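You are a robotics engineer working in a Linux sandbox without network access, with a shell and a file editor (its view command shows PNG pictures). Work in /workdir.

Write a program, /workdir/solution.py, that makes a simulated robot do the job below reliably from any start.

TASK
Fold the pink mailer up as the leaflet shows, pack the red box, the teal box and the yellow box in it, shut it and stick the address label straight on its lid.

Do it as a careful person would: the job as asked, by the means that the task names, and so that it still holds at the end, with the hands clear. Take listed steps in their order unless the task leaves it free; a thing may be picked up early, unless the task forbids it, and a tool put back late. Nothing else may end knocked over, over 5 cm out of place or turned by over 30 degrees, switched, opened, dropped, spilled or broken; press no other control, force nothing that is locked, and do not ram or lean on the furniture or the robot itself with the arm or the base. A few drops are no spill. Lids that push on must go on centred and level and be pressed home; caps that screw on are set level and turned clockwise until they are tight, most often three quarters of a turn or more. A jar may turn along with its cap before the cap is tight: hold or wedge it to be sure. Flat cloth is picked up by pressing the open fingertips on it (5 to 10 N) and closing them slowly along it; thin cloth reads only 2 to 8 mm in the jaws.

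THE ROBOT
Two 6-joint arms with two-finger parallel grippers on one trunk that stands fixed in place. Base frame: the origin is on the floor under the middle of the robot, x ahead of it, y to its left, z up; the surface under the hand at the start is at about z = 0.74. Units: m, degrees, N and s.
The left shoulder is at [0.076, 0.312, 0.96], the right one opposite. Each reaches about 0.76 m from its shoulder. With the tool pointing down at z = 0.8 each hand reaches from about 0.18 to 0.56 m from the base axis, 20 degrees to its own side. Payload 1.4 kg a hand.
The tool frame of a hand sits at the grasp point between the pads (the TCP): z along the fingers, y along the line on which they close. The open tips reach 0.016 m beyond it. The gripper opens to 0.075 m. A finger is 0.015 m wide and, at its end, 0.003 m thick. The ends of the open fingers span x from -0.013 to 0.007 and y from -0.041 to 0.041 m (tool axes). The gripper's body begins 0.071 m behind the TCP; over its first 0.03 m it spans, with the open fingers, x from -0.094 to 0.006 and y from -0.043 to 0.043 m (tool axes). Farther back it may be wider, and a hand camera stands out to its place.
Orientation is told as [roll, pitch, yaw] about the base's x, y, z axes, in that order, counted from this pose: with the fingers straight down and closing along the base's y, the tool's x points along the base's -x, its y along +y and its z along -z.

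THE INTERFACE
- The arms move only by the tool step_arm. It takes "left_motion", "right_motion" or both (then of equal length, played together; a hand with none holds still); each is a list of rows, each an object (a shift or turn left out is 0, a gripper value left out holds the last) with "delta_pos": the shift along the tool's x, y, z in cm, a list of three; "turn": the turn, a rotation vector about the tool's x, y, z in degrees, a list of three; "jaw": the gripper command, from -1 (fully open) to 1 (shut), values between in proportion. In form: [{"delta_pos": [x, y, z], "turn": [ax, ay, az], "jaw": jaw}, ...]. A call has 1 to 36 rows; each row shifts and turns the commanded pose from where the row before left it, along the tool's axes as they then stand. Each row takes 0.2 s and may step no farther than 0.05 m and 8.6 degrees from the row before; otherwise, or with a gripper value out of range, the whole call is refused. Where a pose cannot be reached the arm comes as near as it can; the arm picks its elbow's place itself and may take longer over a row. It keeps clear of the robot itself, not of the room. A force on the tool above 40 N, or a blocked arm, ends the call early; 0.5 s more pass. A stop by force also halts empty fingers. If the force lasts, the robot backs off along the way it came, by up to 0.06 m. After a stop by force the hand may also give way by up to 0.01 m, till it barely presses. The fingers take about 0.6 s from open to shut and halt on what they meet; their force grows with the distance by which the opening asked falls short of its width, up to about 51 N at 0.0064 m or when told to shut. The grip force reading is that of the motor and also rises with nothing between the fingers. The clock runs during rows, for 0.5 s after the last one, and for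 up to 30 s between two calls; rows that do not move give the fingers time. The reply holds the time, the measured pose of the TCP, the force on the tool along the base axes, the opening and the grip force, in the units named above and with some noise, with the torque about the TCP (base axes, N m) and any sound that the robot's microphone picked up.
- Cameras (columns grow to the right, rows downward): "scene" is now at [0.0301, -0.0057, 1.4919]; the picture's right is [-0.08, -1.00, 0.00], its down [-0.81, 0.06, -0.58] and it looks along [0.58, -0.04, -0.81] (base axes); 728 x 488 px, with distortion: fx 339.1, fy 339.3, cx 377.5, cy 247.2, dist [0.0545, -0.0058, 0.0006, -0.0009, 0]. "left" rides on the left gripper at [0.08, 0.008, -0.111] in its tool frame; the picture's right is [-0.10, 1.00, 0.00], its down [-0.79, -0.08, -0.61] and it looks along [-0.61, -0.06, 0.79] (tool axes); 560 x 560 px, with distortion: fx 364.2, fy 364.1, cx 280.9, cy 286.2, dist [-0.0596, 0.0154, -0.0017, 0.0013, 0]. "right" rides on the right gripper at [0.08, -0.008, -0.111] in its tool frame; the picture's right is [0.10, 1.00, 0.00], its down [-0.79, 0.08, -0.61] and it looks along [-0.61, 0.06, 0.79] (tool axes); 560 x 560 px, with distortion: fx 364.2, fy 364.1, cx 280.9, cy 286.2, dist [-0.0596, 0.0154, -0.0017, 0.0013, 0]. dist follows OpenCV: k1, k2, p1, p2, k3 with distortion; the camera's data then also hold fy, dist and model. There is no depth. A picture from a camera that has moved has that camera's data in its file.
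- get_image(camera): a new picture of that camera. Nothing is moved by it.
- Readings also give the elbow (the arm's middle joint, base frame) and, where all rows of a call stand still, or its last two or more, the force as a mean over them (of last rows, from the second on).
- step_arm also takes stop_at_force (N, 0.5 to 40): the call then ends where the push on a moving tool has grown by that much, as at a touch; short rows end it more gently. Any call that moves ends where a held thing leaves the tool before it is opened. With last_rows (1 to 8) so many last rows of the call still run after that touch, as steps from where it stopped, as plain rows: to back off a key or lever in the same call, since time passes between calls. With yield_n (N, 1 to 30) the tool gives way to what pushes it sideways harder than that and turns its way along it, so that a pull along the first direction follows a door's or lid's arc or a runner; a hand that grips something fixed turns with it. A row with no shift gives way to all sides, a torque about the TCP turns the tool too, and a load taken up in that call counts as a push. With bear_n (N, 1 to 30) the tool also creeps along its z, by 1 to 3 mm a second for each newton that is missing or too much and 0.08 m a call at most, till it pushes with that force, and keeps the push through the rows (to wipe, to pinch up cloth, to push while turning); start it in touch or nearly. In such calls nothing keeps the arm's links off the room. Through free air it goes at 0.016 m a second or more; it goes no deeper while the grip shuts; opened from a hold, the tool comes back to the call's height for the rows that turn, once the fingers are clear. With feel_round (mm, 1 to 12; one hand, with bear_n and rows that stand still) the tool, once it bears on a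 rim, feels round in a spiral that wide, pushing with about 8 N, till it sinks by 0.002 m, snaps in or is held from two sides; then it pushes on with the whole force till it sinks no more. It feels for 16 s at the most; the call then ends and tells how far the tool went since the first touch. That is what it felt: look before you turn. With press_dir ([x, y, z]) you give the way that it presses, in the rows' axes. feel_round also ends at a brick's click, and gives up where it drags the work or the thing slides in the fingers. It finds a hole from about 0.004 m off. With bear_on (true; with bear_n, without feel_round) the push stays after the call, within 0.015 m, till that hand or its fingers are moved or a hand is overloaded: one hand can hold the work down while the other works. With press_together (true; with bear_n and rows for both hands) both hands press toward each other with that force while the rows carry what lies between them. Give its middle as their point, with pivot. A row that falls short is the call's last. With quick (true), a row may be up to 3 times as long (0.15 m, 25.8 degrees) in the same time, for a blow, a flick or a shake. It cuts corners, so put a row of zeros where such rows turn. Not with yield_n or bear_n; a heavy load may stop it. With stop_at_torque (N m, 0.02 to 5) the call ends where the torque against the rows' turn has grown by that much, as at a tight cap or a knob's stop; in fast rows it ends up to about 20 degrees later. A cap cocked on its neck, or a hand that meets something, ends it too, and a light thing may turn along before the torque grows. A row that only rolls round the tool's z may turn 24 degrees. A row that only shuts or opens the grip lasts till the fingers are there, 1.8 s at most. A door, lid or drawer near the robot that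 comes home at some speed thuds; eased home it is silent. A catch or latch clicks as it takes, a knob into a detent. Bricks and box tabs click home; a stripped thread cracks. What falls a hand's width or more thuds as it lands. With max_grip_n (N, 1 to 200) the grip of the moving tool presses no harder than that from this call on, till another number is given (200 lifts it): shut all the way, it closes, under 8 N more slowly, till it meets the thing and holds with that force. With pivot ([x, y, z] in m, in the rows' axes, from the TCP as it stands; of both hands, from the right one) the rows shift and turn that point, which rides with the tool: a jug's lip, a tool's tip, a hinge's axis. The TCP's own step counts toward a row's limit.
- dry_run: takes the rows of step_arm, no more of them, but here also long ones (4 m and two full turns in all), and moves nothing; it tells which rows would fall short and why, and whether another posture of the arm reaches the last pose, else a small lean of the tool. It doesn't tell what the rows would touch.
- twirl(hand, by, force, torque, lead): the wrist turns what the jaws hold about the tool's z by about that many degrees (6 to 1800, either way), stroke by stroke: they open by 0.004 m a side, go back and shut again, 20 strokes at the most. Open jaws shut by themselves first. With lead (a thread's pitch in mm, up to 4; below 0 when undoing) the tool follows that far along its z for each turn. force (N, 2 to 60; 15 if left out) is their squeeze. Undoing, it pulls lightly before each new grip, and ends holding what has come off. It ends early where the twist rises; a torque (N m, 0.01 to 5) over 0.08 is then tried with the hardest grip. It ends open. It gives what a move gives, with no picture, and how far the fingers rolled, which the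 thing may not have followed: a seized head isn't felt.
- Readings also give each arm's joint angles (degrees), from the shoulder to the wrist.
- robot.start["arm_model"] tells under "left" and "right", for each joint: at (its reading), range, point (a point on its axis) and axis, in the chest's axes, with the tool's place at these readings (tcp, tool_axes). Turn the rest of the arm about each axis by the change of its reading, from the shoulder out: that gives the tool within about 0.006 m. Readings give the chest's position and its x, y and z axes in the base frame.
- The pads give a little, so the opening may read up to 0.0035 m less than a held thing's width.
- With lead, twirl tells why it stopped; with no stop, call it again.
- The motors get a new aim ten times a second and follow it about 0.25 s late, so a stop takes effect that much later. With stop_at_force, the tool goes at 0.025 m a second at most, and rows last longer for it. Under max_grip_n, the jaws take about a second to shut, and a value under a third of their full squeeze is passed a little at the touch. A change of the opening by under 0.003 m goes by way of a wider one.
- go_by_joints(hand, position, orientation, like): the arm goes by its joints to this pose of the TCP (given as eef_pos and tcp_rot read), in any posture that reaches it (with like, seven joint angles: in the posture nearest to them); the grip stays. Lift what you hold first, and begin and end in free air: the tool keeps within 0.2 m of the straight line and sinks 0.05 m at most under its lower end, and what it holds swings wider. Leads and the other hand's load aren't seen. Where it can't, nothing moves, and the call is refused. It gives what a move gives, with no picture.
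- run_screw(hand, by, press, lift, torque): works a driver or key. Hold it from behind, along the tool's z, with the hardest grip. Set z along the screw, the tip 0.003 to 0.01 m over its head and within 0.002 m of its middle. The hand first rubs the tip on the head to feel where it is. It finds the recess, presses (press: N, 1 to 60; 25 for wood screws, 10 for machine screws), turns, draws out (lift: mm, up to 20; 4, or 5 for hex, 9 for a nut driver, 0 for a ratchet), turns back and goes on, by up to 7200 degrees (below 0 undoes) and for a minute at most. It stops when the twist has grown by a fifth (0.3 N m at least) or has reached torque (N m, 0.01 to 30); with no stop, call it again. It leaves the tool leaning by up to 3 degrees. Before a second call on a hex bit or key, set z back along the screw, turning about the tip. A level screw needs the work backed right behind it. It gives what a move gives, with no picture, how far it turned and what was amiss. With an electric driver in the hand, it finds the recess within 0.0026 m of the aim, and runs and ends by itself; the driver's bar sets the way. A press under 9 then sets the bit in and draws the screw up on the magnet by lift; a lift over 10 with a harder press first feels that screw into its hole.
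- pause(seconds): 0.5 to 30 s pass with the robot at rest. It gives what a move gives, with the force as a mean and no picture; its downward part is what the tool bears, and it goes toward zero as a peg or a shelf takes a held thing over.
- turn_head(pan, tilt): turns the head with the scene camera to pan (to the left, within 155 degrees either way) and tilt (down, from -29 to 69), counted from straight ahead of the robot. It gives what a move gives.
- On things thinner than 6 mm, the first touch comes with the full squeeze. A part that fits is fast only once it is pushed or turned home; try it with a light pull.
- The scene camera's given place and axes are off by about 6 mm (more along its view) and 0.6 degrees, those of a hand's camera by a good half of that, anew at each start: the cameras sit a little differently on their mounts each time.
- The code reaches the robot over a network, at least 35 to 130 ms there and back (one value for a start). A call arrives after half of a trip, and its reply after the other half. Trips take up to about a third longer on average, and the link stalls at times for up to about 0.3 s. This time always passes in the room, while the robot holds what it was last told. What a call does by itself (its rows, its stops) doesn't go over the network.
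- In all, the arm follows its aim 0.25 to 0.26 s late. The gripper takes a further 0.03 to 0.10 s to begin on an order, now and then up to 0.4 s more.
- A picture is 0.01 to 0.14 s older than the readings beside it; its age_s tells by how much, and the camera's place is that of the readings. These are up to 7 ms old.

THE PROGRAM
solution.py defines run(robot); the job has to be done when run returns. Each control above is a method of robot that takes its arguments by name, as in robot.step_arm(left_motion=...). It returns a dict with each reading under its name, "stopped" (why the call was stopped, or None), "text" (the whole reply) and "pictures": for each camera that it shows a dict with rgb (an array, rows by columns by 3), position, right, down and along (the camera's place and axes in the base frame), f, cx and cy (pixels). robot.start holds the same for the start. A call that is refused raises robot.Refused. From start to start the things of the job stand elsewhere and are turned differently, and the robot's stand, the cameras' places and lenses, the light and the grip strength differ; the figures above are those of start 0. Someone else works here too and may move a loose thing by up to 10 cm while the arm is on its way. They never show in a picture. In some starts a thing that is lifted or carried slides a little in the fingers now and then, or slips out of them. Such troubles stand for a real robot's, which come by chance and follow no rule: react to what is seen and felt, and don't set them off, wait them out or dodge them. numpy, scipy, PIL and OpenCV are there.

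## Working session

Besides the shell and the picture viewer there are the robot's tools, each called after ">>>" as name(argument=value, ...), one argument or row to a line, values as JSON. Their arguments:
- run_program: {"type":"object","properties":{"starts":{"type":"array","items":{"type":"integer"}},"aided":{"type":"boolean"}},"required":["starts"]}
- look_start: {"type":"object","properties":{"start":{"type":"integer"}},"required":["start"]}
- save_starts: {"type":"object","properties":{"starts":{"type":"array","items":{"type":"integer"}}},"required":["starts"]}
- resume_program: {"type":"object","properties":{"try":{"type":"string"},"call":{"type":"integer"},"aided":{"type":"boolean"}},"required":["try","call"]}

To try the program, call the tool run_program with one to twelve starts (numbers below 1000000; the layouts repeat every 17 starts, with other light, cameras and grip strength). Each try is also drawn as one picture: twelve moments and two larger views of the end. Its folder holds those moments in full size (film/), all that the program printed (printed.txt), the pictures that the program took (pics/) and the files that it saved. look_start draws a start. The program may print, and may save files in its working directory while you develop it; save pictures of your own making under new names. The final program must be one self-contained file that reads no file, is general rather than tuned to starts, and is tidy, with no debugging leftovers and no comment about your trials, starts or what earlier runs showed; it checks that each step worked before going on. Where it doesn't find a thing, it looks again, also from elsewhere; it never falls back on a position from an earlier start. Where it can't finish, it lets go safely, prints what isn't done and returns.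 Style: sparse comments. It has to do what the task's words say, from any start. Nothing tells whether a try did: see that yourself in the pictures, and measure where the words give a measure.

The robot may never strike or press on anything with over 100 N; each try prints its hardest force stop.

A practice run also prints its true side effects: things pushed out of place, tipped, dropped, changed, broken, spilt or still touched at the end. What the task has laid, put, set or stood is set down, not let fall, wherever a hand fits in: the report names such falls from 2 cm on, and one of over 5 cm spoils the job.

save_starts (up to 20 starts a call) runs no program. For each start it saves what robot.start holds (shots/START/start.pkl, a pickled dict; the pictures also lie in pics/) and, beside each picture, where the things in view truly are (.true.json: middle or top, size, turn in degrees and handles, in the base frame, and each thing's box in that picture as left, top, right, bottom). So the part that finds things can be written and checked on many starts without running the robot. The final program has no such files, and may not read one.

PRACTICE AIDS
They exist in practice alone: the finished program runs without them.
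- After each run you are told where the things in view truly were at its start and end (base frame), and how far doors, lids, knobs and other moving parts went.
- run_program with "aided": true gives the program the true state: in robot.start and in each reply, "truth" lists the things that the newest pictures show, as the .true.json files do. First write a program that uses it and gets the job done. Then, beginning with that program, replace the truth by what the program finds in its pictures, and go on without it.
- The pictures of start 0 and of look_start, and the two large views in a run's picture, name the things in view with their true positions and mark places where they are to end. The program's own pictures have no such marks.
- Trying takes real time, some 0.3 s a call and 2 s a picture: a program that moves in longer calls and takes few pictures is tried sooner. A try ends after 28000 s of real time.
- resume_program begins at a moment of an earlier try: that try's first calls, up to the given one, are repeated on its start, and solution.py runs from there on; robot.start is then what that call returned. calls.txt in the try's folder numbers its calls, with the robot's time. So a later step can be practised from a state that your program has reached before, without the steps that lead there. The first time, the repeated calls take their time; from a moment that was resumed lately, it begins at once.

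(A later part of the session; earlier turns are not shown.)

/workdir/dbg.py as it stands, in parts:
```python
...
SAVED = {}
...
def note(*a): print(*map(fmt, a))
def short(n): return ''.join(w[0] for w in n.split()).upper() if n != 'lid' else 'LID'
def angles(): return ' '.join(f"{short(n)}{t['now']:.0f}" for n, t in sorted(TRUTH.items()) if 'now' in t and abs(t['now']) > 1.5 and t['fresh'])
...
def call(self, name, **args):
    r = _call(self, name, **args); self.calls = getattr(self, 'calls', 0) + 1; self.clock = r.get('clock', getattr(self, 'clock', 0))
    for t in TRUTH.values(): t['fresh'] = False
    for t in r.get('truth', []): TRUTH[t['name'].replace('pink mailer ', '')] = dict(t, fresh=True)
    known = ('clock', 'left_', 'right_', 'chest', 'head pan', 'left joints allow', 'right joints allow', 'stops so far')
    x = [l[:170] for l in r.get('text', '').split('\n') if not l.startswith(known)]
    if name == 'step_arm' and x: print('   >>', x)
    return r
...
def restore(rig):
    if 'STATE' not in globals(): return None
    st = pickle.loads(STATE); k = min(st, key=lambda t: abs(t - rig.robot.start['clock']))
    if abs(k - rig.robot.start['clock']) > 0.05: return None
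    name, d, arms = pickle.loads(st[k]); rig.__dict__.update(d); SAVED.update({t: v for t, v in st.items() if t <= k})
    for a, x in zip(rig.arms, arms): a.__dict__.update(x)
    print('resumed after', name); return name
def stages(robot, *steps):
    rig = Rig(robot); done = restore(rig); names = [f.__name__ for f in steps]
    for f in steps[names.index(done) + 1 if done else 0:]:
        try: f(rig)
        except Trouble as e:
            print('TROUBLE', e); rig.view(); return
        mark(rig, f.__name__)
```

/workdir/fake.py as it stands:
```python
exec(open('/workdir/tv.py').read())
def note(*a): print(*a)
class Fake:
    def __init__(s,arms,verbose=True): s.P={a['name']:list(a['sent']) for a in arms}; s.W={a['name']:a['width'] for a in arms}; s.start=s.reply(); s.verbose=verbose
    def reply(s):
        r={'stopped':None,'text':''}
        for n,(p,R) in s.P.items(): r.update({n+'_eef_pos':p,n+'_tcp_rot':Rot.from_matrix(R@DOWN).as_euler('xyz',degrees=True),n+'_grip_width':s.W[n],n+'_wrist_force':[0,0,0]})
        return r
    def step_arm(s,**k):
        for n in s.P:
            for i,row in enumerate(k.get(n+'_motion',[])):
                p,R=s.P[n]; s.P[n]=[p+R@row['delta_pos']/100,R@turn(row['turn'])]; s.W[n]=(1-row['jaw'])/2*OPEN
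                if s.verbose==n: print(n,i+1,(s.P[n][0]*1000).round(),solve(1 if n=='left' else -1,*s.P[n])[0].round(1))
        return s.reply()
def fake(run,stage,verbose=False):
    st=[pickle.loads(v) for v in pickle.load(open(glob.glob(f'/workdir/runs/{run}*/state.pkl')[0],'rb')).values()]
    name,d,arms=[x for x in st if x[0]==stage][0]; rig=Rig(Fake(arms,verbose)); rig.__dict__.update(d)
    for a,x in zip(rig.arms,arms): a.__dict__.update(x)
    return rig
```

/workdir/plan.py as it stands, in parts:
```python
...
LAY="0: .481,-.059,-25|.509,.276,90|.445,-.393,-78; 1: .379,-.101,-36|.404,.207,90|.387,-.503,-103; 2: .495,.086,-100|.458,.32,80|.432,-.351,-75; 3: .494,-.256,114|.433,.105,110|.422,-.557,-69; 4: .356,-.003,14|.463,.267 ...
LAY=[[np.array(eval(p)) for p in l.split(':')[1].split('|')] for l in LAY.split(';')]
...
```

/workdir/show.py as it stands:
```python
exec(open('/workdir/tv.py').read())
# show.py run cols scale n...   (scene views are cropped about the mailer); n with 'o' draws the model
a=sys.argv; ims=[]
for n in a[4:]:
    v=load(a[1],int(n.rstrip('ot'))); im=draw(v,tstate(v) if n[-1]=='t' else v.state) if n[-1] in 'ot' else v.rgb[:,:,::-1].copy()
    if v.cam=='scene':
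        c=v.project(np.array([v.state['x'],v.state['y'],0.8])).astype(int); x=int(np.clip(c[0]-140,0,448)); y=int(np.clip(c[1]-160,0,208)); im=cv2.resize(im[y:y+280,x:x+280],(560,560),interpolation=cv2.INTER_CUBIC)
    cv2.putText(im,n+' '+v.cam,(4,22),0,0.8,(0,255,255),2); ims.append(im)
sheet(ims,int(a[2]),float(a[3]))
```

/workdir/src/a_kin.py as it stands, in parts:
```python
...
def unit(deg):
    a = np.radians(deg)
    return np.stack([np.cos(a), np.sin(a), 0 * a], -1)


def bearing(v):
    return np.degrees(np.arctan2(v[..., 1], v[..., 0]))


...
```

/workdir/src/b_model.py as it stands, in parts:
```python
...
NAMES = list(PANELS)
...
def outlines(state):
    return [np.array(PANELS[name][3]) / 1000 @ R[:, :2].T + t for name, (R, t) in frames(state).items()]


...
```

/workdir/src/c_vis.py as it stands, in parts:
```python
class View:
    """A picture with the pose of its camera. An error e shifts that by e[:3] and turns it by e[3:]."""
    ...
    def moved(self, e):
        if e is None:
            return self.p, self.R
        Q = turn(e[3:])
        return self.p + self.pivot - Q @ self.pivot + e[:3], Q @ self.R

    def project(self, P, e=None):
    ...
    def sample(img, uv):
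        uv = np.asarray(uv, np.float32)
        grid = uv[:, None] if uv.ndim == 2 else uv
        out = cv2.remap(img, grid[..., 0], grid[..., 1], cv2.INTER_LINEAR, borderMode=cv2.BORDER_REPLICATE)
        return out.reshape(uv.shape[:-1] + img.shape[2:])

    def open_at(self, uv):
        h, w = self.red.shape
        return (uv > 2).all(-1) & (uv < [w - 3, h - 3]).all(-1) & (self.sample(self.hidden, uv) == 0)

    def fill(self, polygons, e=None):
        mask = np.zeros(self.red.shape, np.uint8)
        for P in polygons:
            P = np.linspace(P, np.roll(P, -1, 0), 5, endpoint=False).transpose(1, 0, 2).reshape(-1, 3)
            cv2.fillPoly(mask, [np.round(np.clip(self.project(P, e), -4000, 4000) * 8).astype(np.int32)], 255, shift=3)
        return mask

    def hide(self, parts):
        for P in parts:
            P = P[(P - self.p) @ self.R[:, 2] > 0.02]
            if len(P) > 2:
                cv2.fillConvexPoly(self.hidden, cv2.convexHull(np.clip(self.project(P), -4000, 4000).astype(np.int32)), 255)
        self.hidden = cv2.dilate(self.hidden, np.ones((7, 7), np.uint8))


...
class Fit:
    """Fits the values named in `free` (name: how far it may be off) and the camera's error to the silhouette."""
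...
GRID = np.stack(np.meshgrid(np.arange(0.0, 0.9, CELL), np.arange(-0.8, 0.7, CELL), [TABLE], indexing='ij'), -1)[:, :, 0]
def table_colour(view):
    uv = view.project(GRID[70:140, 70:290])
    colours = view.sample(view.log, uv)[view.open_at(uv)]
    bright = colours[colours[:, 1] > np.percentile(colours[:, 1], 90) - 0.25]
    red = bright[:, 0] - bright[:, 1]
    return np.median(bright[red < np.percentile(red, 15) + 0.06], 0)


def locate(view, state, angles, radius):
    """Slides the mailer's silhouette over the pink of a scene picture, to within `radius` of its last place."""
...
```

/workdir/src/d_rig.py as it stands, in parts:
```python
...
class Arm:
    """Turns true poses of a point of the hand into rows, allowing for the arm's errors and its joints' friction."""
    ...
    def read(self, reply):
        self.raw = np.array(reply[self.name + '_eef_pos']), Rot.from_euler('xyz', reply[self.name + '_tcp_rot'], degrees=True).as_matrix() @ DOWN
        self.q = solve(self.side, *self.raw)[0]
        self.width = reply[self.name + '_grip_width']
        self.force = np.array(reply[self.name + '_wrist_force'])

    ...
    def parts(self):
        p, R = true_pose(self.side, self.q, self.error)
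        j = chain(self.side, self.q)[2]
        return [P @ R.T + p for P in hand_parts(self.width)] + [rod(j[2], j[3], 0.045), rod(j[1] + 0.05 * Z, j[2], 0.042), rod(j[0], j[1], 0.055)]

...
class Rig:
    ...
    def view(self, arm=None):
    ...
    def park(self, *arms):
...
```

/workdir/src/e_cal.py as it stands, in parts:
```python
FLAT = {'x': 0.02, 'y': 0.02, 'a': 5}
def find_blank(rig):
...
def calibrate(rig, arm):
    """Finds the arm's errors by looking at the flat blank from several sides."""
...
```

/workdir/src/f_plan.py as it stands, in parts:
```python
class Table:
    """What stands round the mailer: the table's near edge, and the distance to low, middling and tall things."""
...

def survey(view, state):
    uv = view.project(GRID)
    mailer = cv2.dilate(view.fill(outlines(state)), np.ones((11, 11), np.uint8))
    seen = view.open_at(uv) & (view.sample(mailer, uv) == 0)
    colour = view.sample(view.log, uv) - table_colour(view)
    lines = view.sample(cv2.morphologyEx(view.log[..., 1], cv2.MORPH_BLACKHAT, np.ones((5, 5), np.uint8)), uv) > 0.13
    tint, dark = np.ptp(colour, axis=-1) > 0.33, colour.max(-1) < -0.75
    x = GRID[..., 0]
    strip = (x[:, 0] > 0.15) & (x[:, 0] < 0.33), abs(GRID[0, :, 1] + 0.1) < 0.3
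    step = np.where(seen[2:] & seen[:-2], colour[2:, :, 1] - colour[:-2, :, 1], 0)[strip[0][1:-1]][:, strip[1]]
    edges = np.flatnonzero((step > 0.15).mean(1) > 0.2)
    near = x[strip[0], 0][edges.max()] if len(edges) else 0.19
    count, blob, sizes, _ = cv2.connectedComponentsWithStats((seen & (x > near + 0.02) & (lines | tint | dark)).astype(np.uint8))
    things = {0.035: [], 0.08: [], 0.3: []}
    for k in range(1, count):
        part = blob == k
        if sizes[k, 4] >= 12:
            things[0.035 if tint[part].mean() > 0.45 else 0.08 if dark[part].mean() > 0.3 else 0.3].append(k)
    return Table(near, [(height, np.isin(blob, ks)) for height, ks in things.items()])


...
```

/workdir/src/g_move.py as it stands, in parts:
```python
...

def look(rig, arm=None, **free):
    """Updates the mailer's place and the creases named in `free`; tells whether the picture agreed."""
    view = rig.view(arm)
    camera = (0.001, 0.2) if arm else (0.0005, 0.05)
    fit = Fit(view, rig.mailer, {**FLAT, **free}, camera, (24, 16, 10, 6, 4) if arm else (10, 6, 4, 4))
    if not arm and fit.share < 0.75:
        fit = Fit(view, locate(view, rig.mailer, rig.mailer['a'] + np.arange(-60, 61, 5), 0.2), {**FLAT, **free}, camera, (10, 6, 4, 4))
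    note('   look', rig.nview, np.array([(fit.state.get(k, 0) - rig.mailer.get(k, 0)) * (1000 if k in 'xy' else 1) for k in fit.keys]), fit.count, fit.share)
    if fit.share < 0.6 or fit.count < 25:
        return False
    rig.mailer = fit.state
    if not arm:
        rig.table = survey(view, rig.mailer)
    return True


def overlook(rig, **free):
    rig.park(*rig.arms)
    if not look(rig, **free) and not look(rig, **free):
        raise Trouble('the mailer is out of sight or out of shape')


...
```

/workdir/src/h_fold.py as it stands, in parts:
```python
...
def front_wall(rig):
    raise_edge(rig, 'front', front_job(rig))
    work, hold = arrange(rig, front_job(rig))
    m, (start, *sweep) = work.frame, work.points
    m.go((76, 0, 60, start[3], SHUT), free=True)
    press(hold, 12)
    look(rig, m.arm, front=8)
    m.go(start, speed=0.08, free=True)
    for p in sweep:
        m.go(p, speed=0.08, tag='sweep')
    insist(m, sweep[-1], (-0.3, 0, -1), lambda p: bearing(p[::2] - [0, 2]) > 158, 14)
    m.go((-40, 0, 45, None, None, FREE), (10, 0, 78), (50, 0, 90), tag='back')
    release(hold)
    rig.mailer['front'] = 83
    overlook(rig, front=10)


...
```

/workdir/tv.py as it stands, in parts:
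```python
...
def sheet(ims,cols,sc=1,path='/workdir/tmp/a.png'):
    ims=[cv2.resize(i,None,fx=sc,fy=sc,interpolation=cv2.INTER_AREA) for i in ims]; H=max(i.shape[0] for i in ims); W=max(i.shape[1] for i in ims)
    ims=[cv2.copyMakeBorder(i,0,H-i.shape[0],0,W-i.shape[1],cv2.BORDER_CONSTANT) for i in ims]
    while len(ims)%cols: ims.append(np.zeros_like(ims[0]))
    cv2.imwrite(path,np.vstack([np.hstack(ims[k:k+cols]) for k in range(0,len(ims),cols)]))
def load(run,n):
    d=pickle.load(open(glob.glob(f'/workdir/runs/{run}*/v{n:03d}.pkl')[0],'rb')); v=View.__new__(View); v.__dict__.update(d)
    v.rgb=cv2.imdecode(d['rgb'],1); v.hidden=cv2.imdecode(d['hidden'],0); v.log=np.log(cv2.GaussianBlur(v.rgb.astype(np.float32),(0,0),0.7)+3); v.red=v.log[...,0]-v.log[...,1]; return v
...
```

>>> run_program(
  starts=[11,15],
  aided=true,
)

```text
start 11: the program crashed; ended at 60 s after 45 calls; force stops 0; side effects: none; picture: runs/044_start11/film.png
truly, at the start (base frame, m): pink mailer middle [0.423, 0.003, 0.741], turned -123.0 degrees; red box middle [0.363, 0.278, 0.759], turned 95.0 degrees; pink mailer inside top [0.426, 0.001, 0.742], turned -123.0 degrees; teal box middle [0.447, 0.285, 0.76], turned 95.0 degrees; yellow box middle [0.532, 0.292, 0.759], turned 95.0 degrees; address label middle [0.436, -0.399, 0.815], turned -88.0 degrees; pink mailer right front ear middle [0.289, -0.045, 0.741], turned to -0.0 degrees (shut 90.0, open 0.0); pink mailer right wall top middle [0.337, -0.127, 0.741], turned to 0.0 degrees (shut 90.0, open 0.0); pink mailer right outer wall middle [0.356, -0.099, 0.741], turned to -0.0 degrees (shut 90.0, open 0.0); pink mailer right inner wall middle [0.319, -0.154, 0.741], turned to 0.0 degrees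 (shut 90.0, open 0.0); pink mailer front wall middle [0.351, 0.051, 0.741], turned to 0.0 degrees (shut 90.0, open 0.0); pink mailer right back ear middle [0.432, -0.139, 0.741], turned to 0.0 degrees (shut 90.0, open 0.0); pink mailer back wall middle [0.496, -0.045, 0.741], turned to -0.0 degrees (shut 90.0, open 0.0); pink mailer left front ear middle [0.414, 0.144, 0.741], turned to -0.0 degrees (shut 90.0, open 0.0); pink mailer right lid wing middle [0.51, -0.181, 0.741], turned to 0.0 degrees (shut 90.0, open 0.0); pink mailer left outer wall middle [0.49, 0.105, 0.741], turned to -0.0 degrees (shut 90.0, open 0.0)
truly, at the end (base frame, m): pink mailer middle [0.423, 0.003, 0.741], turned -123.0 degrees; red box middle [0.363, 0.278, 0.759], turned 95.0 degrees; pink mailer inside top [0.426, 0.001, 0.742], turned -123.0 degrees; teal box middle [0.447, 0.285, 0.76], turned 95.0 degrees; yellow box middle [0.532, 0.292, 0.759], turned 95.0 degrees; address label middle [0.436, -0.399, 0.815], turned -88.0 degrees; purple gift board middle [0.447, 0.285, 0.745], turned 95.0 degrees; pink mailer left front ear middle [0.414, 0.144, 0.741], turned to -0.0 degrees (shut 90.0, open 0.0); label feeder middle [0.479, -0.398, 0.777], turned -88.0 degrees; pink mailer front wall middle [0.351, 0.051, 0.741], turned to 0.0 degrees (shut 90.0, open 0.0); pink mailer left inner wall middle [0.527, 0.16, 0.741], turned to 0.0 degrees (shut 90.0, open 0.0); pink mailer left wall top middle [0.508, 0.132, 0.741], turned to 0.0 degrees (shut 90.0, open 0.0); pink mailer left outer wall middle [0.49, 0.105, 0.741], turned to -0.0 degrees (shut 90.0, open 0.0); pink mailer right inner wall middle [0.319, -0.154, 0.741], turned to 0.0 degrees (shut 90.0, open 0.0); yellow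 polishing cloth middle [0.59, 0.477, 0.757], its own corners [[0.492, 0.499, 0.741], [0.532, 0.48, 0.742], [0.667, 0.432, 0.741], [0.653, 0.562, 0.741]], 27% lying open; pink mailer right wall top middle [0.337, -0.127, 0.741], turned to 0.0 degrees (shut 90.0, open 0.0)
truly, parts that move: pink mailer right front ear turns from 90 (shut) to 0 (open) degrees: -0 at the start, -0 to -0 on the way, -0 at the end; pink mailer right wall top turns from 90 (shut) to 0 (open) degrees: 0 at the start, 0 to 0 on the way, 0 at the end; pink mailer right outer wall turns from 90 (shut) to 0 (open) degrees: -0 at the start, -0 to -0 on the way, -0 at the end; pink mailer right inner wall turns from 90 (shut) to 0 (open) degrees: 0 at the start, 0 to 0 on the way, 0 at the end; pink mailer front wall turns from 90 (shut) to 0 (open) degrees: 0 at the start, 0 to 0 on the way, 0 at the end; pink mailer right back ear turns from 90 (shut) to 0 (open) degrees: 0 at the start, 0 to 0 on the way, 0 at the end; pink mailer back wall turns from 90 (shut) to 0 (open) degrees: -0 at the start, -0 to -0 on the way, -0 at the end; pink mailer left front ear turns from 90 (shut) to 0 (open) degrees: -0 at the start, -0 to -0 on the way, -0 at the end
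!! room left 1 None
cal left 9
cal right 9
Traceback (most recent call last):
  File "solution.py", line 1036, in run
    def run(robot): stages(robot, prepare, front_wall, back_wall)
                    ~~~~~~^^^^^^^^^^^^^^^^^^^^^^^^^^^^^^^^^^^^^^^
  File "solution.py", line 1031, in stages
    mark(rig, f.__name__)
    ~~~~^^^^^^^^^^^^^^^^^
  File "solution.py", line 1016, in mark
    SAVED[rig.clock] = pickle.dumps((name, {k: v for k, v in rig.__dict__.items() if k not in ('robot', 'arms', 'left', 'right')}, [a.__dict__ for a in rig.arms]))
                       ~~~~~~~~~~~~^^^^^^^^^^^^^^^^^^^^^^^^^^^^^^^^^^^^^^^^^^^^^^^^^^^^^^^^^^^^^^^^^^^^^^^^^^^^^^^^^^^^^^^^^^^^^^^^^^^^^^^^^^^^^^^^^^^^^^^^^^^^^^^^
_pickle.PicklingError: Can't pickle <class '<run_path>.Table'>: import of module '<run_path>' failed

start 15: the program crashed; ended at 60 s after 45 calls; force stops 0; side effects: none; picture: runs/044_start15/film.png
truly, at the start (base frame, m): pink mailer middle [0.394, -0.113, 0.741], turned -92.0 degrees; red box middle [0.677, 0.189, 0.759], turned -104.0 degrees; pink mailer inside top [0.398, -0.113, 0.742], turned -92.0 degrees; teal box middle [0.595, 0.209, 0.76], turned -104.0 degrees; yellow box middle [0.512, 0.229, 0.759], turned -104.0 degrees; pink mailer right outer wall middle [0.39, -0.235, 0.741], turned to -0.0 degrees (shut 90.0, open 0.0); pink mailer right front ear middle [0.305, -0.223, 0.741], turned to -0.0 degrees (shut 90.0, open 0.0); pink mailer front wall middle [0.308, -0.11, 0.741], turned to 0.0 degrees (shut 90.0, open 0.0); pink mailer right wall top middle [0.388, -0.268, 0.741], turned to 0.0 degrees (shut 90.0, open 0.0); pink mailer left inner wall middle [0.402, 0.075, 0.741], turned to 0.0 degrees (shut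 90.0, open 0.0); pink mailer left wall top middle [0.401, 0.042, 0.741], turned to 0.0 degrees (shut 90.0, open 0.0); pink mailer left front ear middle [0.314, 0.003, 0.741], turned to -0.0 degrees (shut 90.0, open 0.0); pink mailer right back ear middle [0.475, -0.23, 0.741], turned to 0.0 degrees (shut 90.0, open 0.0); pink mailer right inner wall middle [0.387, -0.301, 0.741], turned to 0.0 degrees (shut 90.0, open 0.0); pink mailer back wall middle [0.481, -0.117, 0.741], turned to -0.0 degrees (shut 90.0, open 0.0); pink mailer left outer wall middle [0.399, 0.009, 0.741], turned to -0.0 degrees (shut 90.0, open 0.0)
truly, at the end (base frame, m): pink mailer middle [0.394, -0.113, 0.741], turned -92.0 degrees; red box middle [0.677, 0.189, 0.759], turned -104.0 degrees; pink mailer inside top [0.398, -0.113, 0.742], turned -92.0 degrees; teal box middle [0.595, 0.209, 0.76], turned -104.0 degrees; yellow box middle [0.512, 0.229, 0.759], turned -104.0 degrees; address label middle [0.43, -0.518, 0.815], turned -83.0 degrees; label feeder middle [0.472, -0.513, 0.777], turned -83.0 degrees; pink mailer right inner wall middle [0.387, -0.301, 0.741], turned to 0.0 degrees (shut 90.0, open 0.0); pink mailer right front ear middle [0.305, -0.223, 0.741], turned to -0.0 degrees (shut 90.0, open 0.0); pink mailer right wall top middle [0.388, -0.268, 0.741], turned to 0.0 degrees (shut 90.0, open 0.0); pink mailer right outer wall middle [0.39, -0.235, 0.741], turned to -0.0 degrees (shut 90.0, open 0.0); pink mailer left inner wall middle [0.402, 0.075, 0.741], turned to 0.0 degrees (shut 90.0, open 0.0); pink mailer left wall top middle [0.401, 0.042, 0.741], turned to 0.0 degrees (shut 90.0, open 0.0); yellow polishing cloth middle [0.59, 0.377, 0.757], its own corners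 [[0.492, 0.399, 0.741], [0.532, 0.38, 0.742], [0.667, 0.332, 0.741], [0.653, 0.462, 0.741]], 27% lying open; pink mailer left front ear middle [0.314, 0.003, 0.741], turned to -0.0 degrees (shut 90.0, open 0.0); pink mailer right back ear middle [0.475, -0.23, 0.741], turned to 0.0 degrees (shut 90.0, open 0.0)
truly, parts that move: pink mailer right outer wall turns from 90 (shut) to 0 (open) degrees: -0 at the start, -0 to -0 on the way, -0 at the end; pink mailer right front ear turns from 90 (shut) to 0 (open) degrees: -0 at the start, -0 to -0 on the way, -0 at the end; pink mailer front wall turns from 90 (shut) to 0 (open) degrees: 0 at the start, 0 to 0 on the way, 0 at the end; pink mailer right wall top turns from 90 (shut) to 0 (open) degrees: 0 at the start, 0 to 0 on the way, 0 at the end; pink mailer left inner wall turns from 90 (shut) to 0 (open) degrees: 0 at the start, 0 to 0 on the way, 0 at the end; pink mailer left wall top turns from 90 (shut) to 0 (open) degrees: 0 at the start, 0 to 0 on the way, 0 at the end; pink mailer left front ear turns from 90 (shut) to 0 (open) degrees: -0 at the start, -0 to -0 on the way, -0 at the end; pink mailer right back ear turns from 90 (shut) to 0 (open) degrees: 0 at the start, 0 to 0 on the way, 0 at the end
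cal left 9
cal right 9
Traceback (most recent call last):
  File "solution.py", line 1036, in run
    def run(robot): stages(robot, prepare, front_wall, back_wall)
                    ~~~~~~^^^^^^^^^^^^^^^^^^^^^^^^^^^^^^^^^^^^^^^
  File "solution.py", line 1031, in stages
    mark(rig, f.__name__)
    ~~~~^^^^^^^^^^^^^^^^^
  File "solution.py", line 1016, in mark
    SAVED[rig.clock] = pickle.dumps((name, {k: v for k, v in rig.__dict__.items() if k not in ('robot', 'arms', 'left', 'right')}, [a.__dict__ for a in rig.arms]))
                       ~~~~~~~~~~~~^^^^^^^^^^^^^^^^^^^^^^^^^^^^^^^^^^^^^^^^^^^^^^^^^^^^^^^^^^^^^^^^^^^^^^^^^^^^^^^^^^^^^^^^^^^^^^^^^^^^^^^^^^^^^^^^^^^^^^^^^^^^^^^^
_pickle.PicklingError: Can't pickle <class '<run_path>.Table'>: import of module '<run_path>' failed
```

```bash
cd /workdir && python3 - <<'E'
s=open('dbg.py').read()
s=s.replace("{k: v for k, v in rig.__dict__.items() if k not in ('robot', 'arms', 'left', 'right')}","{k: v.__dict__ if k == 'table' else v for k, v in rig.__dict__.items() if k not in ('robot', 'arms', 'left', 'right')}")
s=s.replace("rig.__dict__.update(d); SAVED","rig.__dict__.update(d); rig.table = Table.__new__(Table); rig.table.__dict__.update(d['table']); SAVED")
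open('dbg.py','w').write(s)
s=open('fake.py').read()
s=s.replace("rig.__dict__.update(d)","rig.__dict__.update(d); rig.table=Table.__new__(Table); rig.table.__dict__.update(d['table'])")
open('fake.py','w').write(s)
E
./mk
cat > t.py <<'E'
exec(open('/workdir/tv.py').read())
ims=[]
for r in ('044_start11','044_start15'):
    v=load(r,1); fit=Fit(v,locate(v,v.state,range(0,360,6),0.3),FLAT,(0.006,0.5),(10,6,4,4)); v.p,v.R=v.moved(fit.e)
    t=survey(v,fit.state); print(t.near)
    im=v.sample(v.rgb,v.project(GRID))[...,::-1].copy()
    for (h,a),c in zip(t.maps,[(0,255,0),(255,0,0),(0,0,255),(0,255,255)]):
        cs,_=cv2.findContours((a==0).astype(np.uint8),cv2.RETR_LIST,cv2.CHAIN_APPROX_NONE); cv2.drawContours(im,cs,-1,c,1)
    ims.append(im[::-1,::-1].copy())
sheet(ims,2,1.5)
E
python3 t.py
```

```text
01:58:17
0.23600000000000002
0.224
```

View /workdir/tmp/a.png

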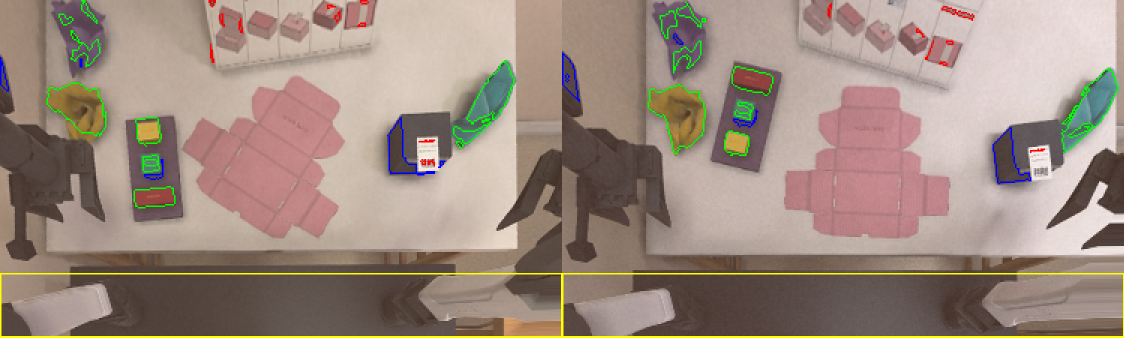

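>>> run_program(
  starts=[11],
  aided=true,
)

```text
start 11: the program ran to its end; ended at 173 s after 112 calls; force stops 0; side effects: none; picture: runs/045_start11/film.png
truly, at the start (base frame, m): pink mailer middle [0.423, 0.003, 0.741], turned -123.0 degrees; red box middle [0.363, 0.278, 0.759], turned 95.0 degrees; pink mailer inside top [0.426, 0.001, 0.742], turned -123.0 degrees; teal box middle [0.447, 0.285, 0.76], turned 95.0 degrees; yellow box middle [0.532, 0.292, 0.759], turned 95.0 degrees; address label middle [0.436, -0.399, 0.815], turned -88.0 degrees; pink mailer right front ear middle [0.289, -0.045, 0.741], turned to -0.0 degrees (shut 90.0, open 0.0); pink mailer right wall top middle [0.337, -0.127, 0.741], turned to 0.0 degrees (shut 90.0, open 0.0); pink mailer right outer wall middle [0.356, -0.099, 0.741], turned to -0.0 degrees (shut 90.0, open 0.0); pink mailer right inner wall middle [0.319, -0.154, 0.741], turned to 0.0 degrees (shut 90.0, open 0.0); pink mailer front wall middle [0.351, 0.051, 0.741], turned to 0.0 degrees (shut 90.0, open 0.0); pink mailer right back ear middle [0.432, -0.139, 0.741], turned to 0.0 degrees (shut 90.0, open 0.0); pink mailer back wall middle [0.496, -0.045, 0.741], turned to -0.0 degrees (shut 90.0, open 0.0); pink mailer left front ear middle [0.414, 0.144, 0.741], turned to -0.0 degrees (shut 90.0, open 0.0); pink mailer right lid wing middle [0.51, -0.181, 0.741], turned to 0.0 degrees (shut 90.0, open 0.0); pink mailer left outer wall middle [0.49, 0.105, 0.741], turned to -0.0 degrees (shut 90.0, open 0.0)
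truly, at the end (base frame, m): pink mailer middle [0.421, 0.004, 0.741], turned -124.0 degrees; red box middle [0.363, 0.278, 0.759], turned 95.0 degrees; pink mailer inside top [0.425, 0.002, 0.742], turned -124.0 degrees; teal box middle [0.447, 0.285, 0.76], turned 95.0 degrees; yellow box middle [0.532, 0.292, 0.759], turned 95.0 degrees; address label middle [0.436, -0.399, 0.815], turned -88.0 degrees; purple gift board middle [0.447, 0.285, 0.745], turned 95.0 degrees; pink mailer left front ear middle [0.429, 0.133, 0.77], turned to -22.8 degrees (shut 90.0, open 0.0); label feeder middle [0.479, -0.398, 0.777], turned -88.0 degrees; pink mailer front wall middle [0.374, 0.036, 0.772], turned to 88.5 degrees (shut 90.0, open 0.0); pink mailer left wall top middle [0.509, 0.132, 0.741], turned to -0.0 degrees (shut 90.0, open 0.0); pink mailer left inner wall middle [0.527, 0.159, 0.741], turned to -0.0 degrees (shut 90.0, open 0.0); pink mailer left outer wall middle [0.49, 0.105, 0.741], turned to 0.1 degrees (shut 90.0, open 0.0); pink mailer right inner wall middle [0.315, -0.151, 0.741], turned to -0.0 degrees (shut 90.0, open 0.0); pink mailer right front ear middle [0.304, -0.051, 0.77], turned to -22.8 degrees (shut 90.0, open 0.0); yellow polishing cloth middle [0.59, 0.477, 0.757], its own corners [[0.492, 0.499, 0.741], [0.532, 0.48, 0.742], [0.667, 0.432, 0.741], [0.653, 0.562, 0.741]], 27% lying open
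truly, parts that move: pink mailer right front ear turns from 90 (shut) to 0 (open) degrees: -0 at the start, -47.6 to -0 on the way, -22.8 at the end; pink mailer right wall top turns from 90 (shut) to 0 (open) degrees: 0 at the start, 0 to 0 on the way, -0 at the end; pink mailer right outer wall turns from 90 (shut) to 0 (open) degrees: -0 at the start, -0 to 0.2 on the way, 0 at the end; pink mailer right inner wall turns from 90 (shut) to 0 (open) degrees: 0 at the start, 0 to 0 on the way, -0 at the end; pink mailer front wall turns from 90 (shut) to 0 (open) degrees: 0 at the start, 0 to 155.5 on the way, 88.5 at the end; pink mailer right back ear turns from 90 (shut) to 0 (open) degrees: 0 at the start, 0 to 0 on the way, 0 at the end; pink mailer back wall turns from 90 (shut) to 0 (open) degrees: -0 at the start, -0.2 to -0 on the way, 0 at the end; pink mailer left front ear turns from 90 (shut) to 0 (open) degrees: -0 at the start, -47.6 to -0 on the way, -22.8 at the end
 [0 3 -0] w 0 F [-5 1 1] | M421,4,-34 FW54
sweep    l c [-52 40 48] d [-16 -1.3 -5.3] e [0 3 -0] w 0 F [-2 1 1] | M421,4,-34 FW78
sweep    l c [-32 40 42] d [-15 -1.1 -6.4] e [0 3 -0] w 0 F [-4 -0 1] | M421,4,-34 FW104
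sweep    l c [-19 40 31] d [-11.8 -1.3 -4.2] e [0 2 -0] w 0 F [-3 1 1] | M421,4,-34 FW132
sweep    l c [-11 40 18] d [-14.1 -1.2 3.3] e [0 2 -0] w 0 F [-7 0 5] | M421,4,-34 FW143 LFE-8 RFE-8
insist   l c [-11 40 18] d [-13.5 -0.6 1.7] e [0 2 -0] w 0 F [-5 0 6] | M421,4,-34 FW146 LFE-15 RFE-15
insist   l c [-11 40 18] d [-12.8 -0.5 0.8] e [0 2 -0] w 0 F [-6 2 7] | M421,4,-34 FW147 LFE-20 RFE-20
insist   l c [-11 40 18] d [-12.3 -0.6 -0.1] e [0 2 -0] w 0 F [-5 0 8] | M421,4,-34 FW149 LFE-25 RFE-25
insist   l c [-11 40 18] d [-11.9 -0.3 -1.1] e [1 2 -0] w 0 F [-4 1 10] | M421,4,-34 FW151 LFE-28 RFE-28
insist   l c [-11 40 18] d [-11.9 -0.2 -1.4] e [1 2 -0] w 0 F [-4 1 10] | M421,4,-34 FW151 LFE-30 RFE-30
insist   l c [-11 40 18] d [-11.4 -0.2 -2.4] e [0 2 0] w 0 F [-5 1 10] | M421,4,-34 FW153 LFE-36 RFE-36
insist   l c [-11 40 18] d [-10.9 0.6 -3.8] e [1 2 -0] w 0 F [-3 -0 9] | M421,4,-34 FW156 LFE-48 RFE-48
back     l c [-106 40 90] d [4.8 -1 1.5] e [1 -1 -0] w 0 F [3 1 -0] | M421,4,-34 FW88 LFE-23 RFE-23
   look 27 [3.1 -1 -0.3 -13.5] 401 0.89
== front_wall: call 83 t 122.4 view 27 M421,4,-34 FW88 LFE-23 RFE-23
goal [425 40 -90] -37.72 20.19 12
carry left [-60 -45 0] 1 (0, 0, 100, (90, 0, 0), 0.05) 25
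   look 28 [-1.7 0 -0.4] 62 0.57
   look 29 [-0.1 0 0] 399 0.88
goal [425 40 -90] -37.79 20.19 12
carry left [-60 -45 0] 1 (0, 0, 100, (90, 0, 0), 0.05) 25
   look 30 [-1.5 0.2 -0.4] 62 0.55
   look 31 [0.1 0.1 -0] 399 0.88
goal [425 40 -90] -37.75 20.19 12
carry left [-60 -45 0] 1 (0, 0, 100, (90, 0, 0), 0.05) 25
   look 32 [-1.6 -0.4 -0.4] 65 0.57
   look 33 [-0 -0.1 0] 399 0.88
goal [425 40 -90] -37.73 20.19 12
carry left [-60 -45 0] 1 (0, 0, 100, (90, 0, 0), 0.05) 25
   look 34 [-1.8 0 -0.4] 61 0.55
   look 35 [-0 0 0] 398 0.88
goal [425 40 -90] -37.71 20.19 12
carry left [-60 -45 0] 1 (0, 0, 100, (90, 0, 0), 0.05) 25
   look 36 [-1 0.9 -0.4] 62 0.55
   look 37 [0 0 0] 401 0.89
goal [425 40 -90] -37.83 20.19 12
carry left [-60 -45 0] 1 (0, 0, 100, (90, 0, 0), 0.05) 25
   look 38 [-2.3 -0.1 -0.4] 66 0.56
   look 39 [-0 0 -0] 399 0.88
goal [425 40 -90] -37.73 20.19 12
carry left [-60 -45 0] 1 (0, 0, 100, (90, 0, 0), 0.05) 25
   look 40 [-1.5 -0.3 -0.3] 64 0.57
   look 41 [0.1 -0 0] 400 0.89
TROUBLE the mailer could not be brought within reach
```

```bash
cd /workdir && head -30 runs/045_start11/printed.txt | cut -c1-200; python3 show.py 045 3 0.8 27t 28t 28o
```

```text
!! room left 1 None
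cal left 9
cal right 9
== prepare: call 45 t 59.7 view 23 M423,3,-33 
   ways (np.int64(3), np.int64(0)) 11.43
   look 24 [-0.5 -0.3 0.1 1.1] 54 0.83
squeeze  r c [-83 -45 -1] d [-4.9 -0.6 -1.9] e [-1 0 -0] w 60.7 F [-2 -2 24] | M422,4,-34 
rolled   r c [-58 -45 -0] d [3 1.6 -2.7] e [-0 -1 -0] w 52.7 F [0 -1 17] | M422,4,-34 FW9
left it  r c [-97 -44 58] d [0 0 0] e [0 0 0] w 74.7 F [0 -1 -1] | M421,4,-34 FW10
   ways (np.int64(3), np.int64(0)) 11.49
   look 25 [-1.8 2.2 -0.5 7.4] 55 0.81
squeeze  r c [-83 -45 -1] d [-4.1 -1.6 -2.2] e [-0 -0 0] w 59.8 F [-1 -1 26] | M419,5,-34 FW10
rolled   r c [-57 -45 -0] d [1.4 1.1 -0.7] e [0 -1 0] w 58.1 F [-1 -2 18] | M419,5,-34 FW47
left it  r c [-96 -44 58] d [0 0 0] e [0 0 0] w 75.1 F [-0 -1 0] | M420,4,-34 FW20
   ways (np.int64(5), np.int64(22)) 19.86
press    r c [32 -55 -0] d [-0.2 -0.4 0.8] e [-1 -0 0] w 0 F [-1 -2 13] | M420,4,-34 FW20
   look 26 [-3.1 0.2 -0.3 7.4] 57 0.76
sweep    l c [-112 40 5] d [-0.7 -0.4 0.6] e [0 -0 0] w 0 F [-1 -0 0] | M420,4,-34 FW20
sweep    l c [-103 40 18] d [-6.1 -0.5 -2.5] e [0 1 -0] w 0 F [-1 1 -2] | M420,4,-34 FW28
sweep    l c [-89 40 34] d [-10.8 -0.9 -5.7] e [0 2 -0] w 0 F [-1 0 -2] | M420,4,-34 FW43
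sweep    l c [-72 40 45] d [-18.9 -0.8 -8.9] e [0 3 -0] w 0 F [-5 1 1] | M421,4,-34 FW54
sweep    l c [-52 40 48] d [-16 -1.3 -5.3] e [0 3 -0] w 0 F [-2 1 1] | M421,4,-34 FW78
sweep    l c [-32 40 42] d [-15 -1.1 -6.4] e [0 3 -0] w 0 F [-4 -0 1] | M421,4,-34 FW104
sweep    l c [-19 40 31] d [-11.8 -1.3 -4.2] e [0 2 -0] w 0 F [-3 1 1] | M421,4,-34 FW132
sweep    l c [-11 40 18] d [-14.1 -1.2 3.3] e [0 2 -0] w 0 F [-7 0 5] | M421,4,-34 FW143 LFE-8 RFE-8
insist   l c [-11 40 18] d [-13.5 -0.6 1.7] e [0 2 -0] w 0 F [-5 0 6] | M421,4,-34 FW146 LFE-15 RFE-15
insist   l c [-11 40 18] d [-12.8 -0.5 0.8] e [0 2 -0] w 0 F [-6 2 7] | M421,4,-34 FW147 LFE-20 RFE-20
insist   l c [-11 40 18] d [-12.3 -0.6 -0.1] e [0 2 -0] w 0 F [-5 0 8] | M421,4,-34 FW149 LFE-25 RFE-25
insist   l c [-11 40 18] d [-11.9 -0.3 -1.1] e [1 2 -0] w 0 F [-4 1 10] | M421,4,-34 FW151 LFE-28 RFE-28
insist   l c [-11 40 18] d [-11.9 -0.2 -1.4] e [1 2 -0] w 0 F [-4 1 10] | M421,4,-34 FW151 LFE-30 RFE-30
```

View /workdir/tmp/a.png

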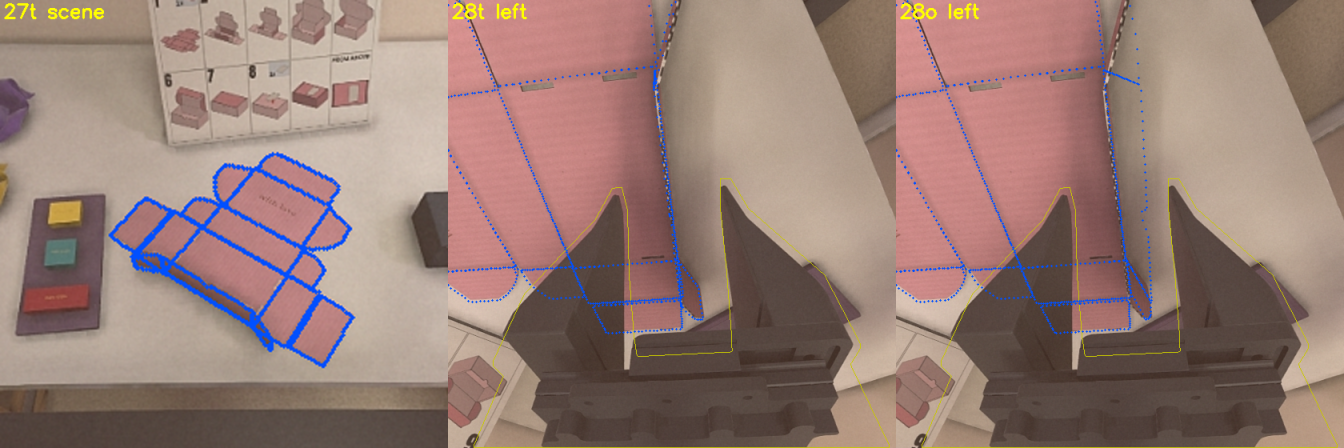

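```bash
cd /workdir && ls shots/0 shots/0/pics; cat > t.py <<'E'
exec(open('/workdir/tv.py').read())
def shot(s):
    st=pickle.load(open(f'shots/{s}/start.pkl','rb')); v=View(st['pictures']['scene']); arms=Arm('left',st),Arm('right',st); v.hide(arms[0].parts()+arms[1].parts())
    T={t['name']:t for t in (lambda j: j if isinstance(j,list) else j.get('things',j))(json.load(open(glob.glob(f'shots/{s}/pics/*scene.true.json')[0])))}
    return v,T
for s in range(17):
    v,T=shot(s); tc=table_colour(v); m,b,f=None,None,None
    def col(p): return (v.sample(v.log,v.project(np.array([p])))[0]-tc).round(2)
    out=[s,np.exp(tc).round()]
    if 'teal box' in T:
        t=T['teal box']; c=np.array(t['centre']); out+=['board',col([*(c+unit(t['yaw'])*0.045)[:2],.75])]
    for n in ('teal box','red box','yellow box'):
        if n in T: out+=[n[0],col(np.array(T[n]['centre'])+unit(T[n]['yaw'])*.015+unit(T[n]['yaw']+90)*.013+[0,0,.009])]
    print(*out)
E
python3 t.py
```

```text
shots/0:
pics
start.pkl

shots/0/pics:
000_left.json
000_left.png
000_left.true.json
000_right.json
000_right.png
000_right.true.json
000_scene.json
000_scene.png
000_scene.true.json
0 [177. 161. 147.] board [-0.64 -0.8  -0.66] t [-0.81 -0.44 -0.42] r [-0.33 -1.04 -1.05] y [ 0.04 -0.09 -0.87]
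1 [233. 213. 192.] board [-0.76 -0.91 -0.8 ] t [-0.91 -0.65 -0.65] r [-0.53 -1.05 -1.09] y [-0.08 -0.2  -0.99]
2 [233. 200. 176.] board [-0.92 -1.07 -1.12] t [-0.9  -0.64 -0.65] r [-0.46 -1.07 -1.05] y [-0.15 -0.27 -0.88]
3 [248. 231. 219.] board [-1.1  -1.19 -1.22] t [-0.84 -0.65 -0.72] r [-0.36 -0.95 -1.08] y [-1.   -1.11 -1.12]
4 [177. 172. 164.] board [-0.77 -0.86 -0.78] t [-0.83 -0.48 -0.48] r [-0.34 -1.04 -1.05] y [-0.03 -0.17 -0.93]
5 [201. 181. 165.] board [-0.68 -0.83 -0.7 ] t [-0.87 -0.58 -0.57] r [-0.87 -0.94 -0.94] y [-0.04 -0.18 -0.86]
6 [205. 191. 175.] board [-0.69 -0.85 -0.71] t [-0.81 -0.43 -0.41] r [-0.33 -1.01 -0.99] y [-0.02 -0.16 -0.9 ]
7 [215. 189. 174.] board [-0.62 -0.77 -0.65] t [-0.81 -0.87 -0.87] r [-0.92 -1.03 -1.06] y [-0.12 -0.26 -0.9 ]
8 [230. 214. 193.] board [-0.74 -0.91 -0.78] t [-0.94 -1.04 -1.03] r [-1.03 -1.18 -1.24] y [-0.62 -0.78 -1.06]
9 [206. 190. 174.] board [-0.68 -0.84 -0.71] t [-0.78 -0.41 -0.38] r [-0.33 -0.95 -0.92] y [-0.04 -0.16 -0.85]
10 [191. 185. 172.] board [-0.85 -1.03 -0.95] t [-0.89 -0.65 -0.65] r [-0.88 -1.03 -1.05] y [-0.15 -0.31 -1.02]
11 [207. 192. 178.] board [-0.66 -0.82 -0.7 ] t [-0.79 -0.41 -0.39] r [-0.29 -0.96 -0.94] y [ 0.03 -0.09 -0.79]
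12 [207. 184. 159.] board [-0.79 -0.87 -0.85] t [-0.78 -0.55 -0.52] r [-0.84 -0.92 -0.91] y [ 0.08 -0.03 -0.79]
13 [210. 198. 181.] board [-0.81 -1.   -0.9 ] t [-0.92 -0.66 -0.67] r [-0.67 -1.25 -1.23] y [-0.23 -0.38 -1.03]
14 [199. 187. 171.] board [-0.66 -0.82 -0.7 ] t [-0.85 -0.65 -0.64] r [-0.75 -1.08 -1.03] y [-0.53 -0.7  -1.23]
15 [203. 187. 180.] board [-0.82 -0.89 -0.92] t [-0.81 -0.93 -0.96] r [-0.98 -1.16 -1.25] y [-0.9  -1.04 -1.1 ]
16 [229. 213. 194.] board [-0.74 -0.91 -0.8 ] t [-0.89 -0.61 -0.63] r [-0.58 -1.16 -1.18] y [-0.06 -0.18 -0.87]
```

```bash
cd /workdir && python3 - <<'E'
p='src/f_plan.py'; s=open(p).read()
a=s.index('def survey'); b=s.index("HOME = ")
s=s[:a]+'''def morph(mask, how, size):
    return cv2.morphologyEx(mask.astype(np.uint8), how, np.ones((size, size), np.uint8)) > 0


def survey(view, state):
    """Coloured things are low, dark ones middling, and printed ones at the back of the table tall."""
    uv = view.project(GRID)
    mailer = morph(view.fill(outlines(state)), cv2.MORPH_DILATE, 13).astype(np.uint8)
    seen = view.open_at(uv) & (view.sample(mailer, uv) == 0)
    colour = cv2.GaussianBlur(view.sample(view.log, uv), (0, 0), 0.7) - table_colour(view)
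    r, g, b = np.moveaxis(colour, -1, 0)
    x = GRID[..., 0]
    strip = (x[:, 0] > 0.15) & (x[:, 0] < 0.33), abs(GRID[0, :, 1] + 0.1) < 0.3
    step = np.where(seen[2:] & seen[:-2], g[2:] - g[:-2], 0)[strip[0][1:-1]][:, strip[1]]
    edges = np.flatnonzero((step > 0.15).mean(1) > 0.2)
    near = x[strip[0], 0][edges.max()] if len(edges) else 0.19
    seen &= x > near + 0.012
    low = morph(seen & ((np.ptp(colour, axis=-1) > 0.35) | (r + b - 2 * g > 0.13) & (g < -0.5)), cv2.MORPH_OPEN, 3)
    low = morph(low, cv2.MORPH_CLOSE, 7)
    dark = morph(seen & (g < -0.62) & ~low, cv2.MORPH_OPEN, 5)
    lines = view.sample(cv2.morphologyEx(view.log[..., 1], cv2.MORPH_BLACKHAT, np.ones((5, 5), np.uint8)), uv) > 0.07
    lines = morph(lines & seen & (x > 0.6) & ~morph(low | dark, cv2.MORPH_DILATE, 9), cv2.MORPH_CLOSE, 15)
    return Table(near, [(0.04, low), (0.08, dark), (0.3, morph(morph(lines, cv2.MORPH_OPEN, 3), cv2.MORPH_DILATE, 7))])


'''+s[b:]
open(p,'w').write(s)
E
cat >> tv.py <<'E'
def shot(s):
    st=pickle.load(open(f'/workdir/shots/{s}/start.pkl','rb')); v=View(st['pictures']['scene']); arms=Arm('left',st),Arm('right',st); v.hide(arms[0].parts()+arms[1].parts())
    T={t['name']:t for t in (lambda j: j if isinstance(j,list) else j.get('things',j))(json.load(open(glob.glob(f'/workdir/shots/{s}/pics/*scene.true.json')[0])))}
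    return v,T
E
cat > t.py <<'E'
exec(open('/workdir/plan.py').read())
ims=[]
for s in [0,1,2,3,4,6,9,10,12,13,'044_start11','044_start15']:
    if isinstance(s,int): v,T=shot(s); st=dict(zip('xya',LAY[s][0]))
    else: v=load(s,1); st=locate(v,v.state,range(0,360,6),0.3)
    fit=Fit(v,st,FLAT,(0.006,0.5),(10,6,4,4)); v.p,v.R=v.moved(fit.e)
    t=survey(v,fit.state); print(t.near,end=' ')
    im=v.sample(v.rgb,v.project(GRID))[...,::-1].copy()
    for (h,a),c in zip(t.maps,[(0,255,0),(255,0,0),(0,0,255),(0,255,255)]):
        cs,_=cv2.findContours((a==0).astype(np.uint8),cv2.RETR_LIST,cv2.CHAIN_APPROX_NONE); cv2.drawContours(im,cs,-1,c,1)
    ims.append(im[::-1,::-1][:190].copy())
sheet(ims,4,1)
E
python3 t.py
```

```text
0.28800000000000003 0.192 0.23600000000000002 0.22 0.196 0.196 0.192 0.23600000000000002 0.192 0.20800000000000002 0.23600000000000002 0.224 
```

View /workdir/tmp/a.png

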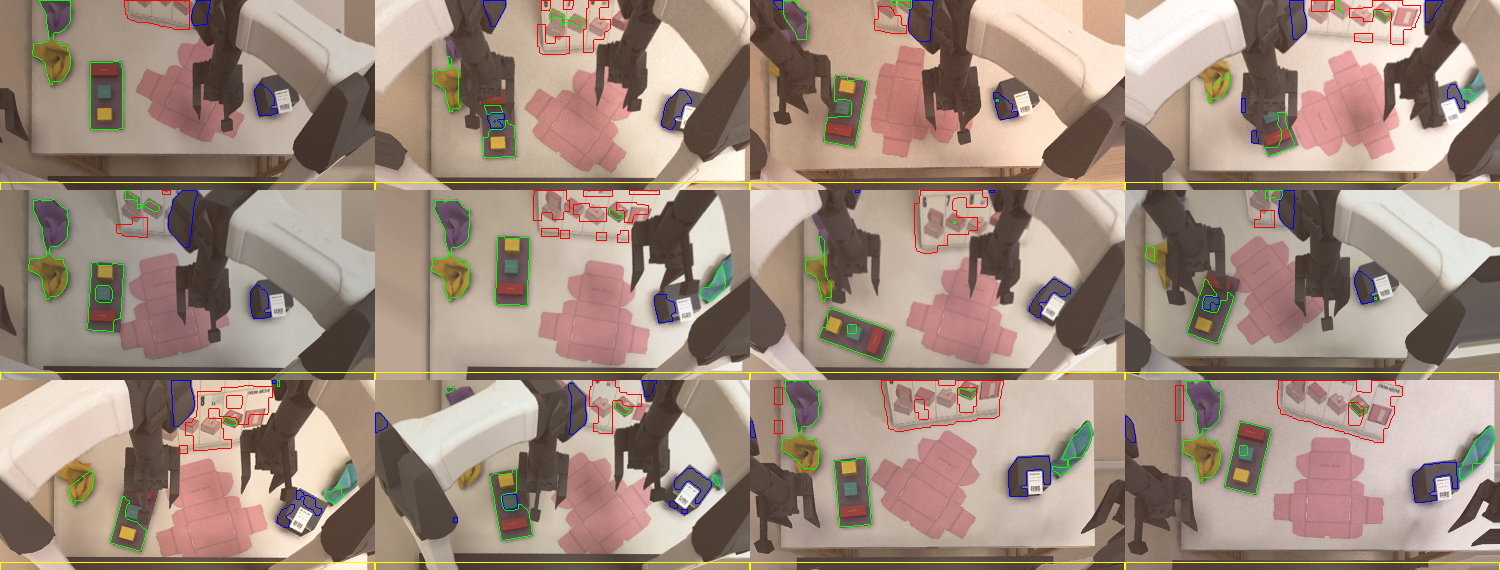

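```bash
cd /workdir && python3 - <<'E'
p='src/f_plan.py'; s=open(p).read()
s=s.replace("np.ptp(colour, axis=-1) > 0.35","np.ptp(colour, axis=-1) > 0.24")
open(p,'w').write(s)
p='src/g_move.py'; s=open(p).read()
s=s.replace('''def look(rig, arm=None, **free):
    """Updates the mailer's place and the creases named in `free`; tells whether the picture agreed."""
''','''def look(rig, arm=None, **free):
    """Updates the mailer's place and the creases named in `free`; tells whether the picture agreed."""
    free = {**{name: 3 for name in NAMES if rig.mailer.get(name)}, **free}
''')
s=s.replace("np.array([(fit.state.get(k, 0) - rig.mailer.get(k, 0)) * (1000 if k in 'xy' else 1) for k in fit.keys]), fit.count, fit.share)","np.array([(fit.state[k] - rig.mailer[k]) * (1000 if k in 'xy' else 1) for k in 'xya']), *[f'{short(k)}{fit.state.get(k, 0):.0f}' for k in fit.keys[3:]], fit.count, fit.share)")
open(p,'w').write(s)
p='src/h_fold.py'; s=open(p).read()
s=s.replace("""    rig.mailer['front'] = 83
    overlook(rig, front=10)""","""    rig.mailer['front'] = 83
    overlook(rig, front=10, **{side + 'front ear': 15 for side in 'LR'})""")
s=s.replace("bearing(p[::2] - [0, 2]) > 158, 14)","bearing(p[::2] - [0, 2]) > 152, 7)")
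open(p,'w').write(s)
s=open('dbg.py').read()
s=s.replace("def short(n): return ''.join(w[0] for w in n.split()).upper() if n != 'lid' else 'LID'","def short(n): return 'LID' if n == 'lid' else ''.join(w[0] for w in (n[0] + ' ' + n[1:] if n[0] in 'LR' else n).split()).upper()")
open('dbg.py','w').write(s)
E
cat > body.py <<'E'
def prepare(rig):
    rig.call('turn_head', pan=0, tilt=60); rig.park(*rig.arms); find_blank(rig)
    for arm in rig.arms: calibrate(rig, arm)
def fix(rig):
    rig.mailer['front'] = 83
    overlook(rig, front=10, **{side + 'front ear': 15 for side in 'LR'})
def run(robot): stages(robot, prepare, front_wall, fix, back_wall)
E
./mk 045
```

```text
02:07:45
```

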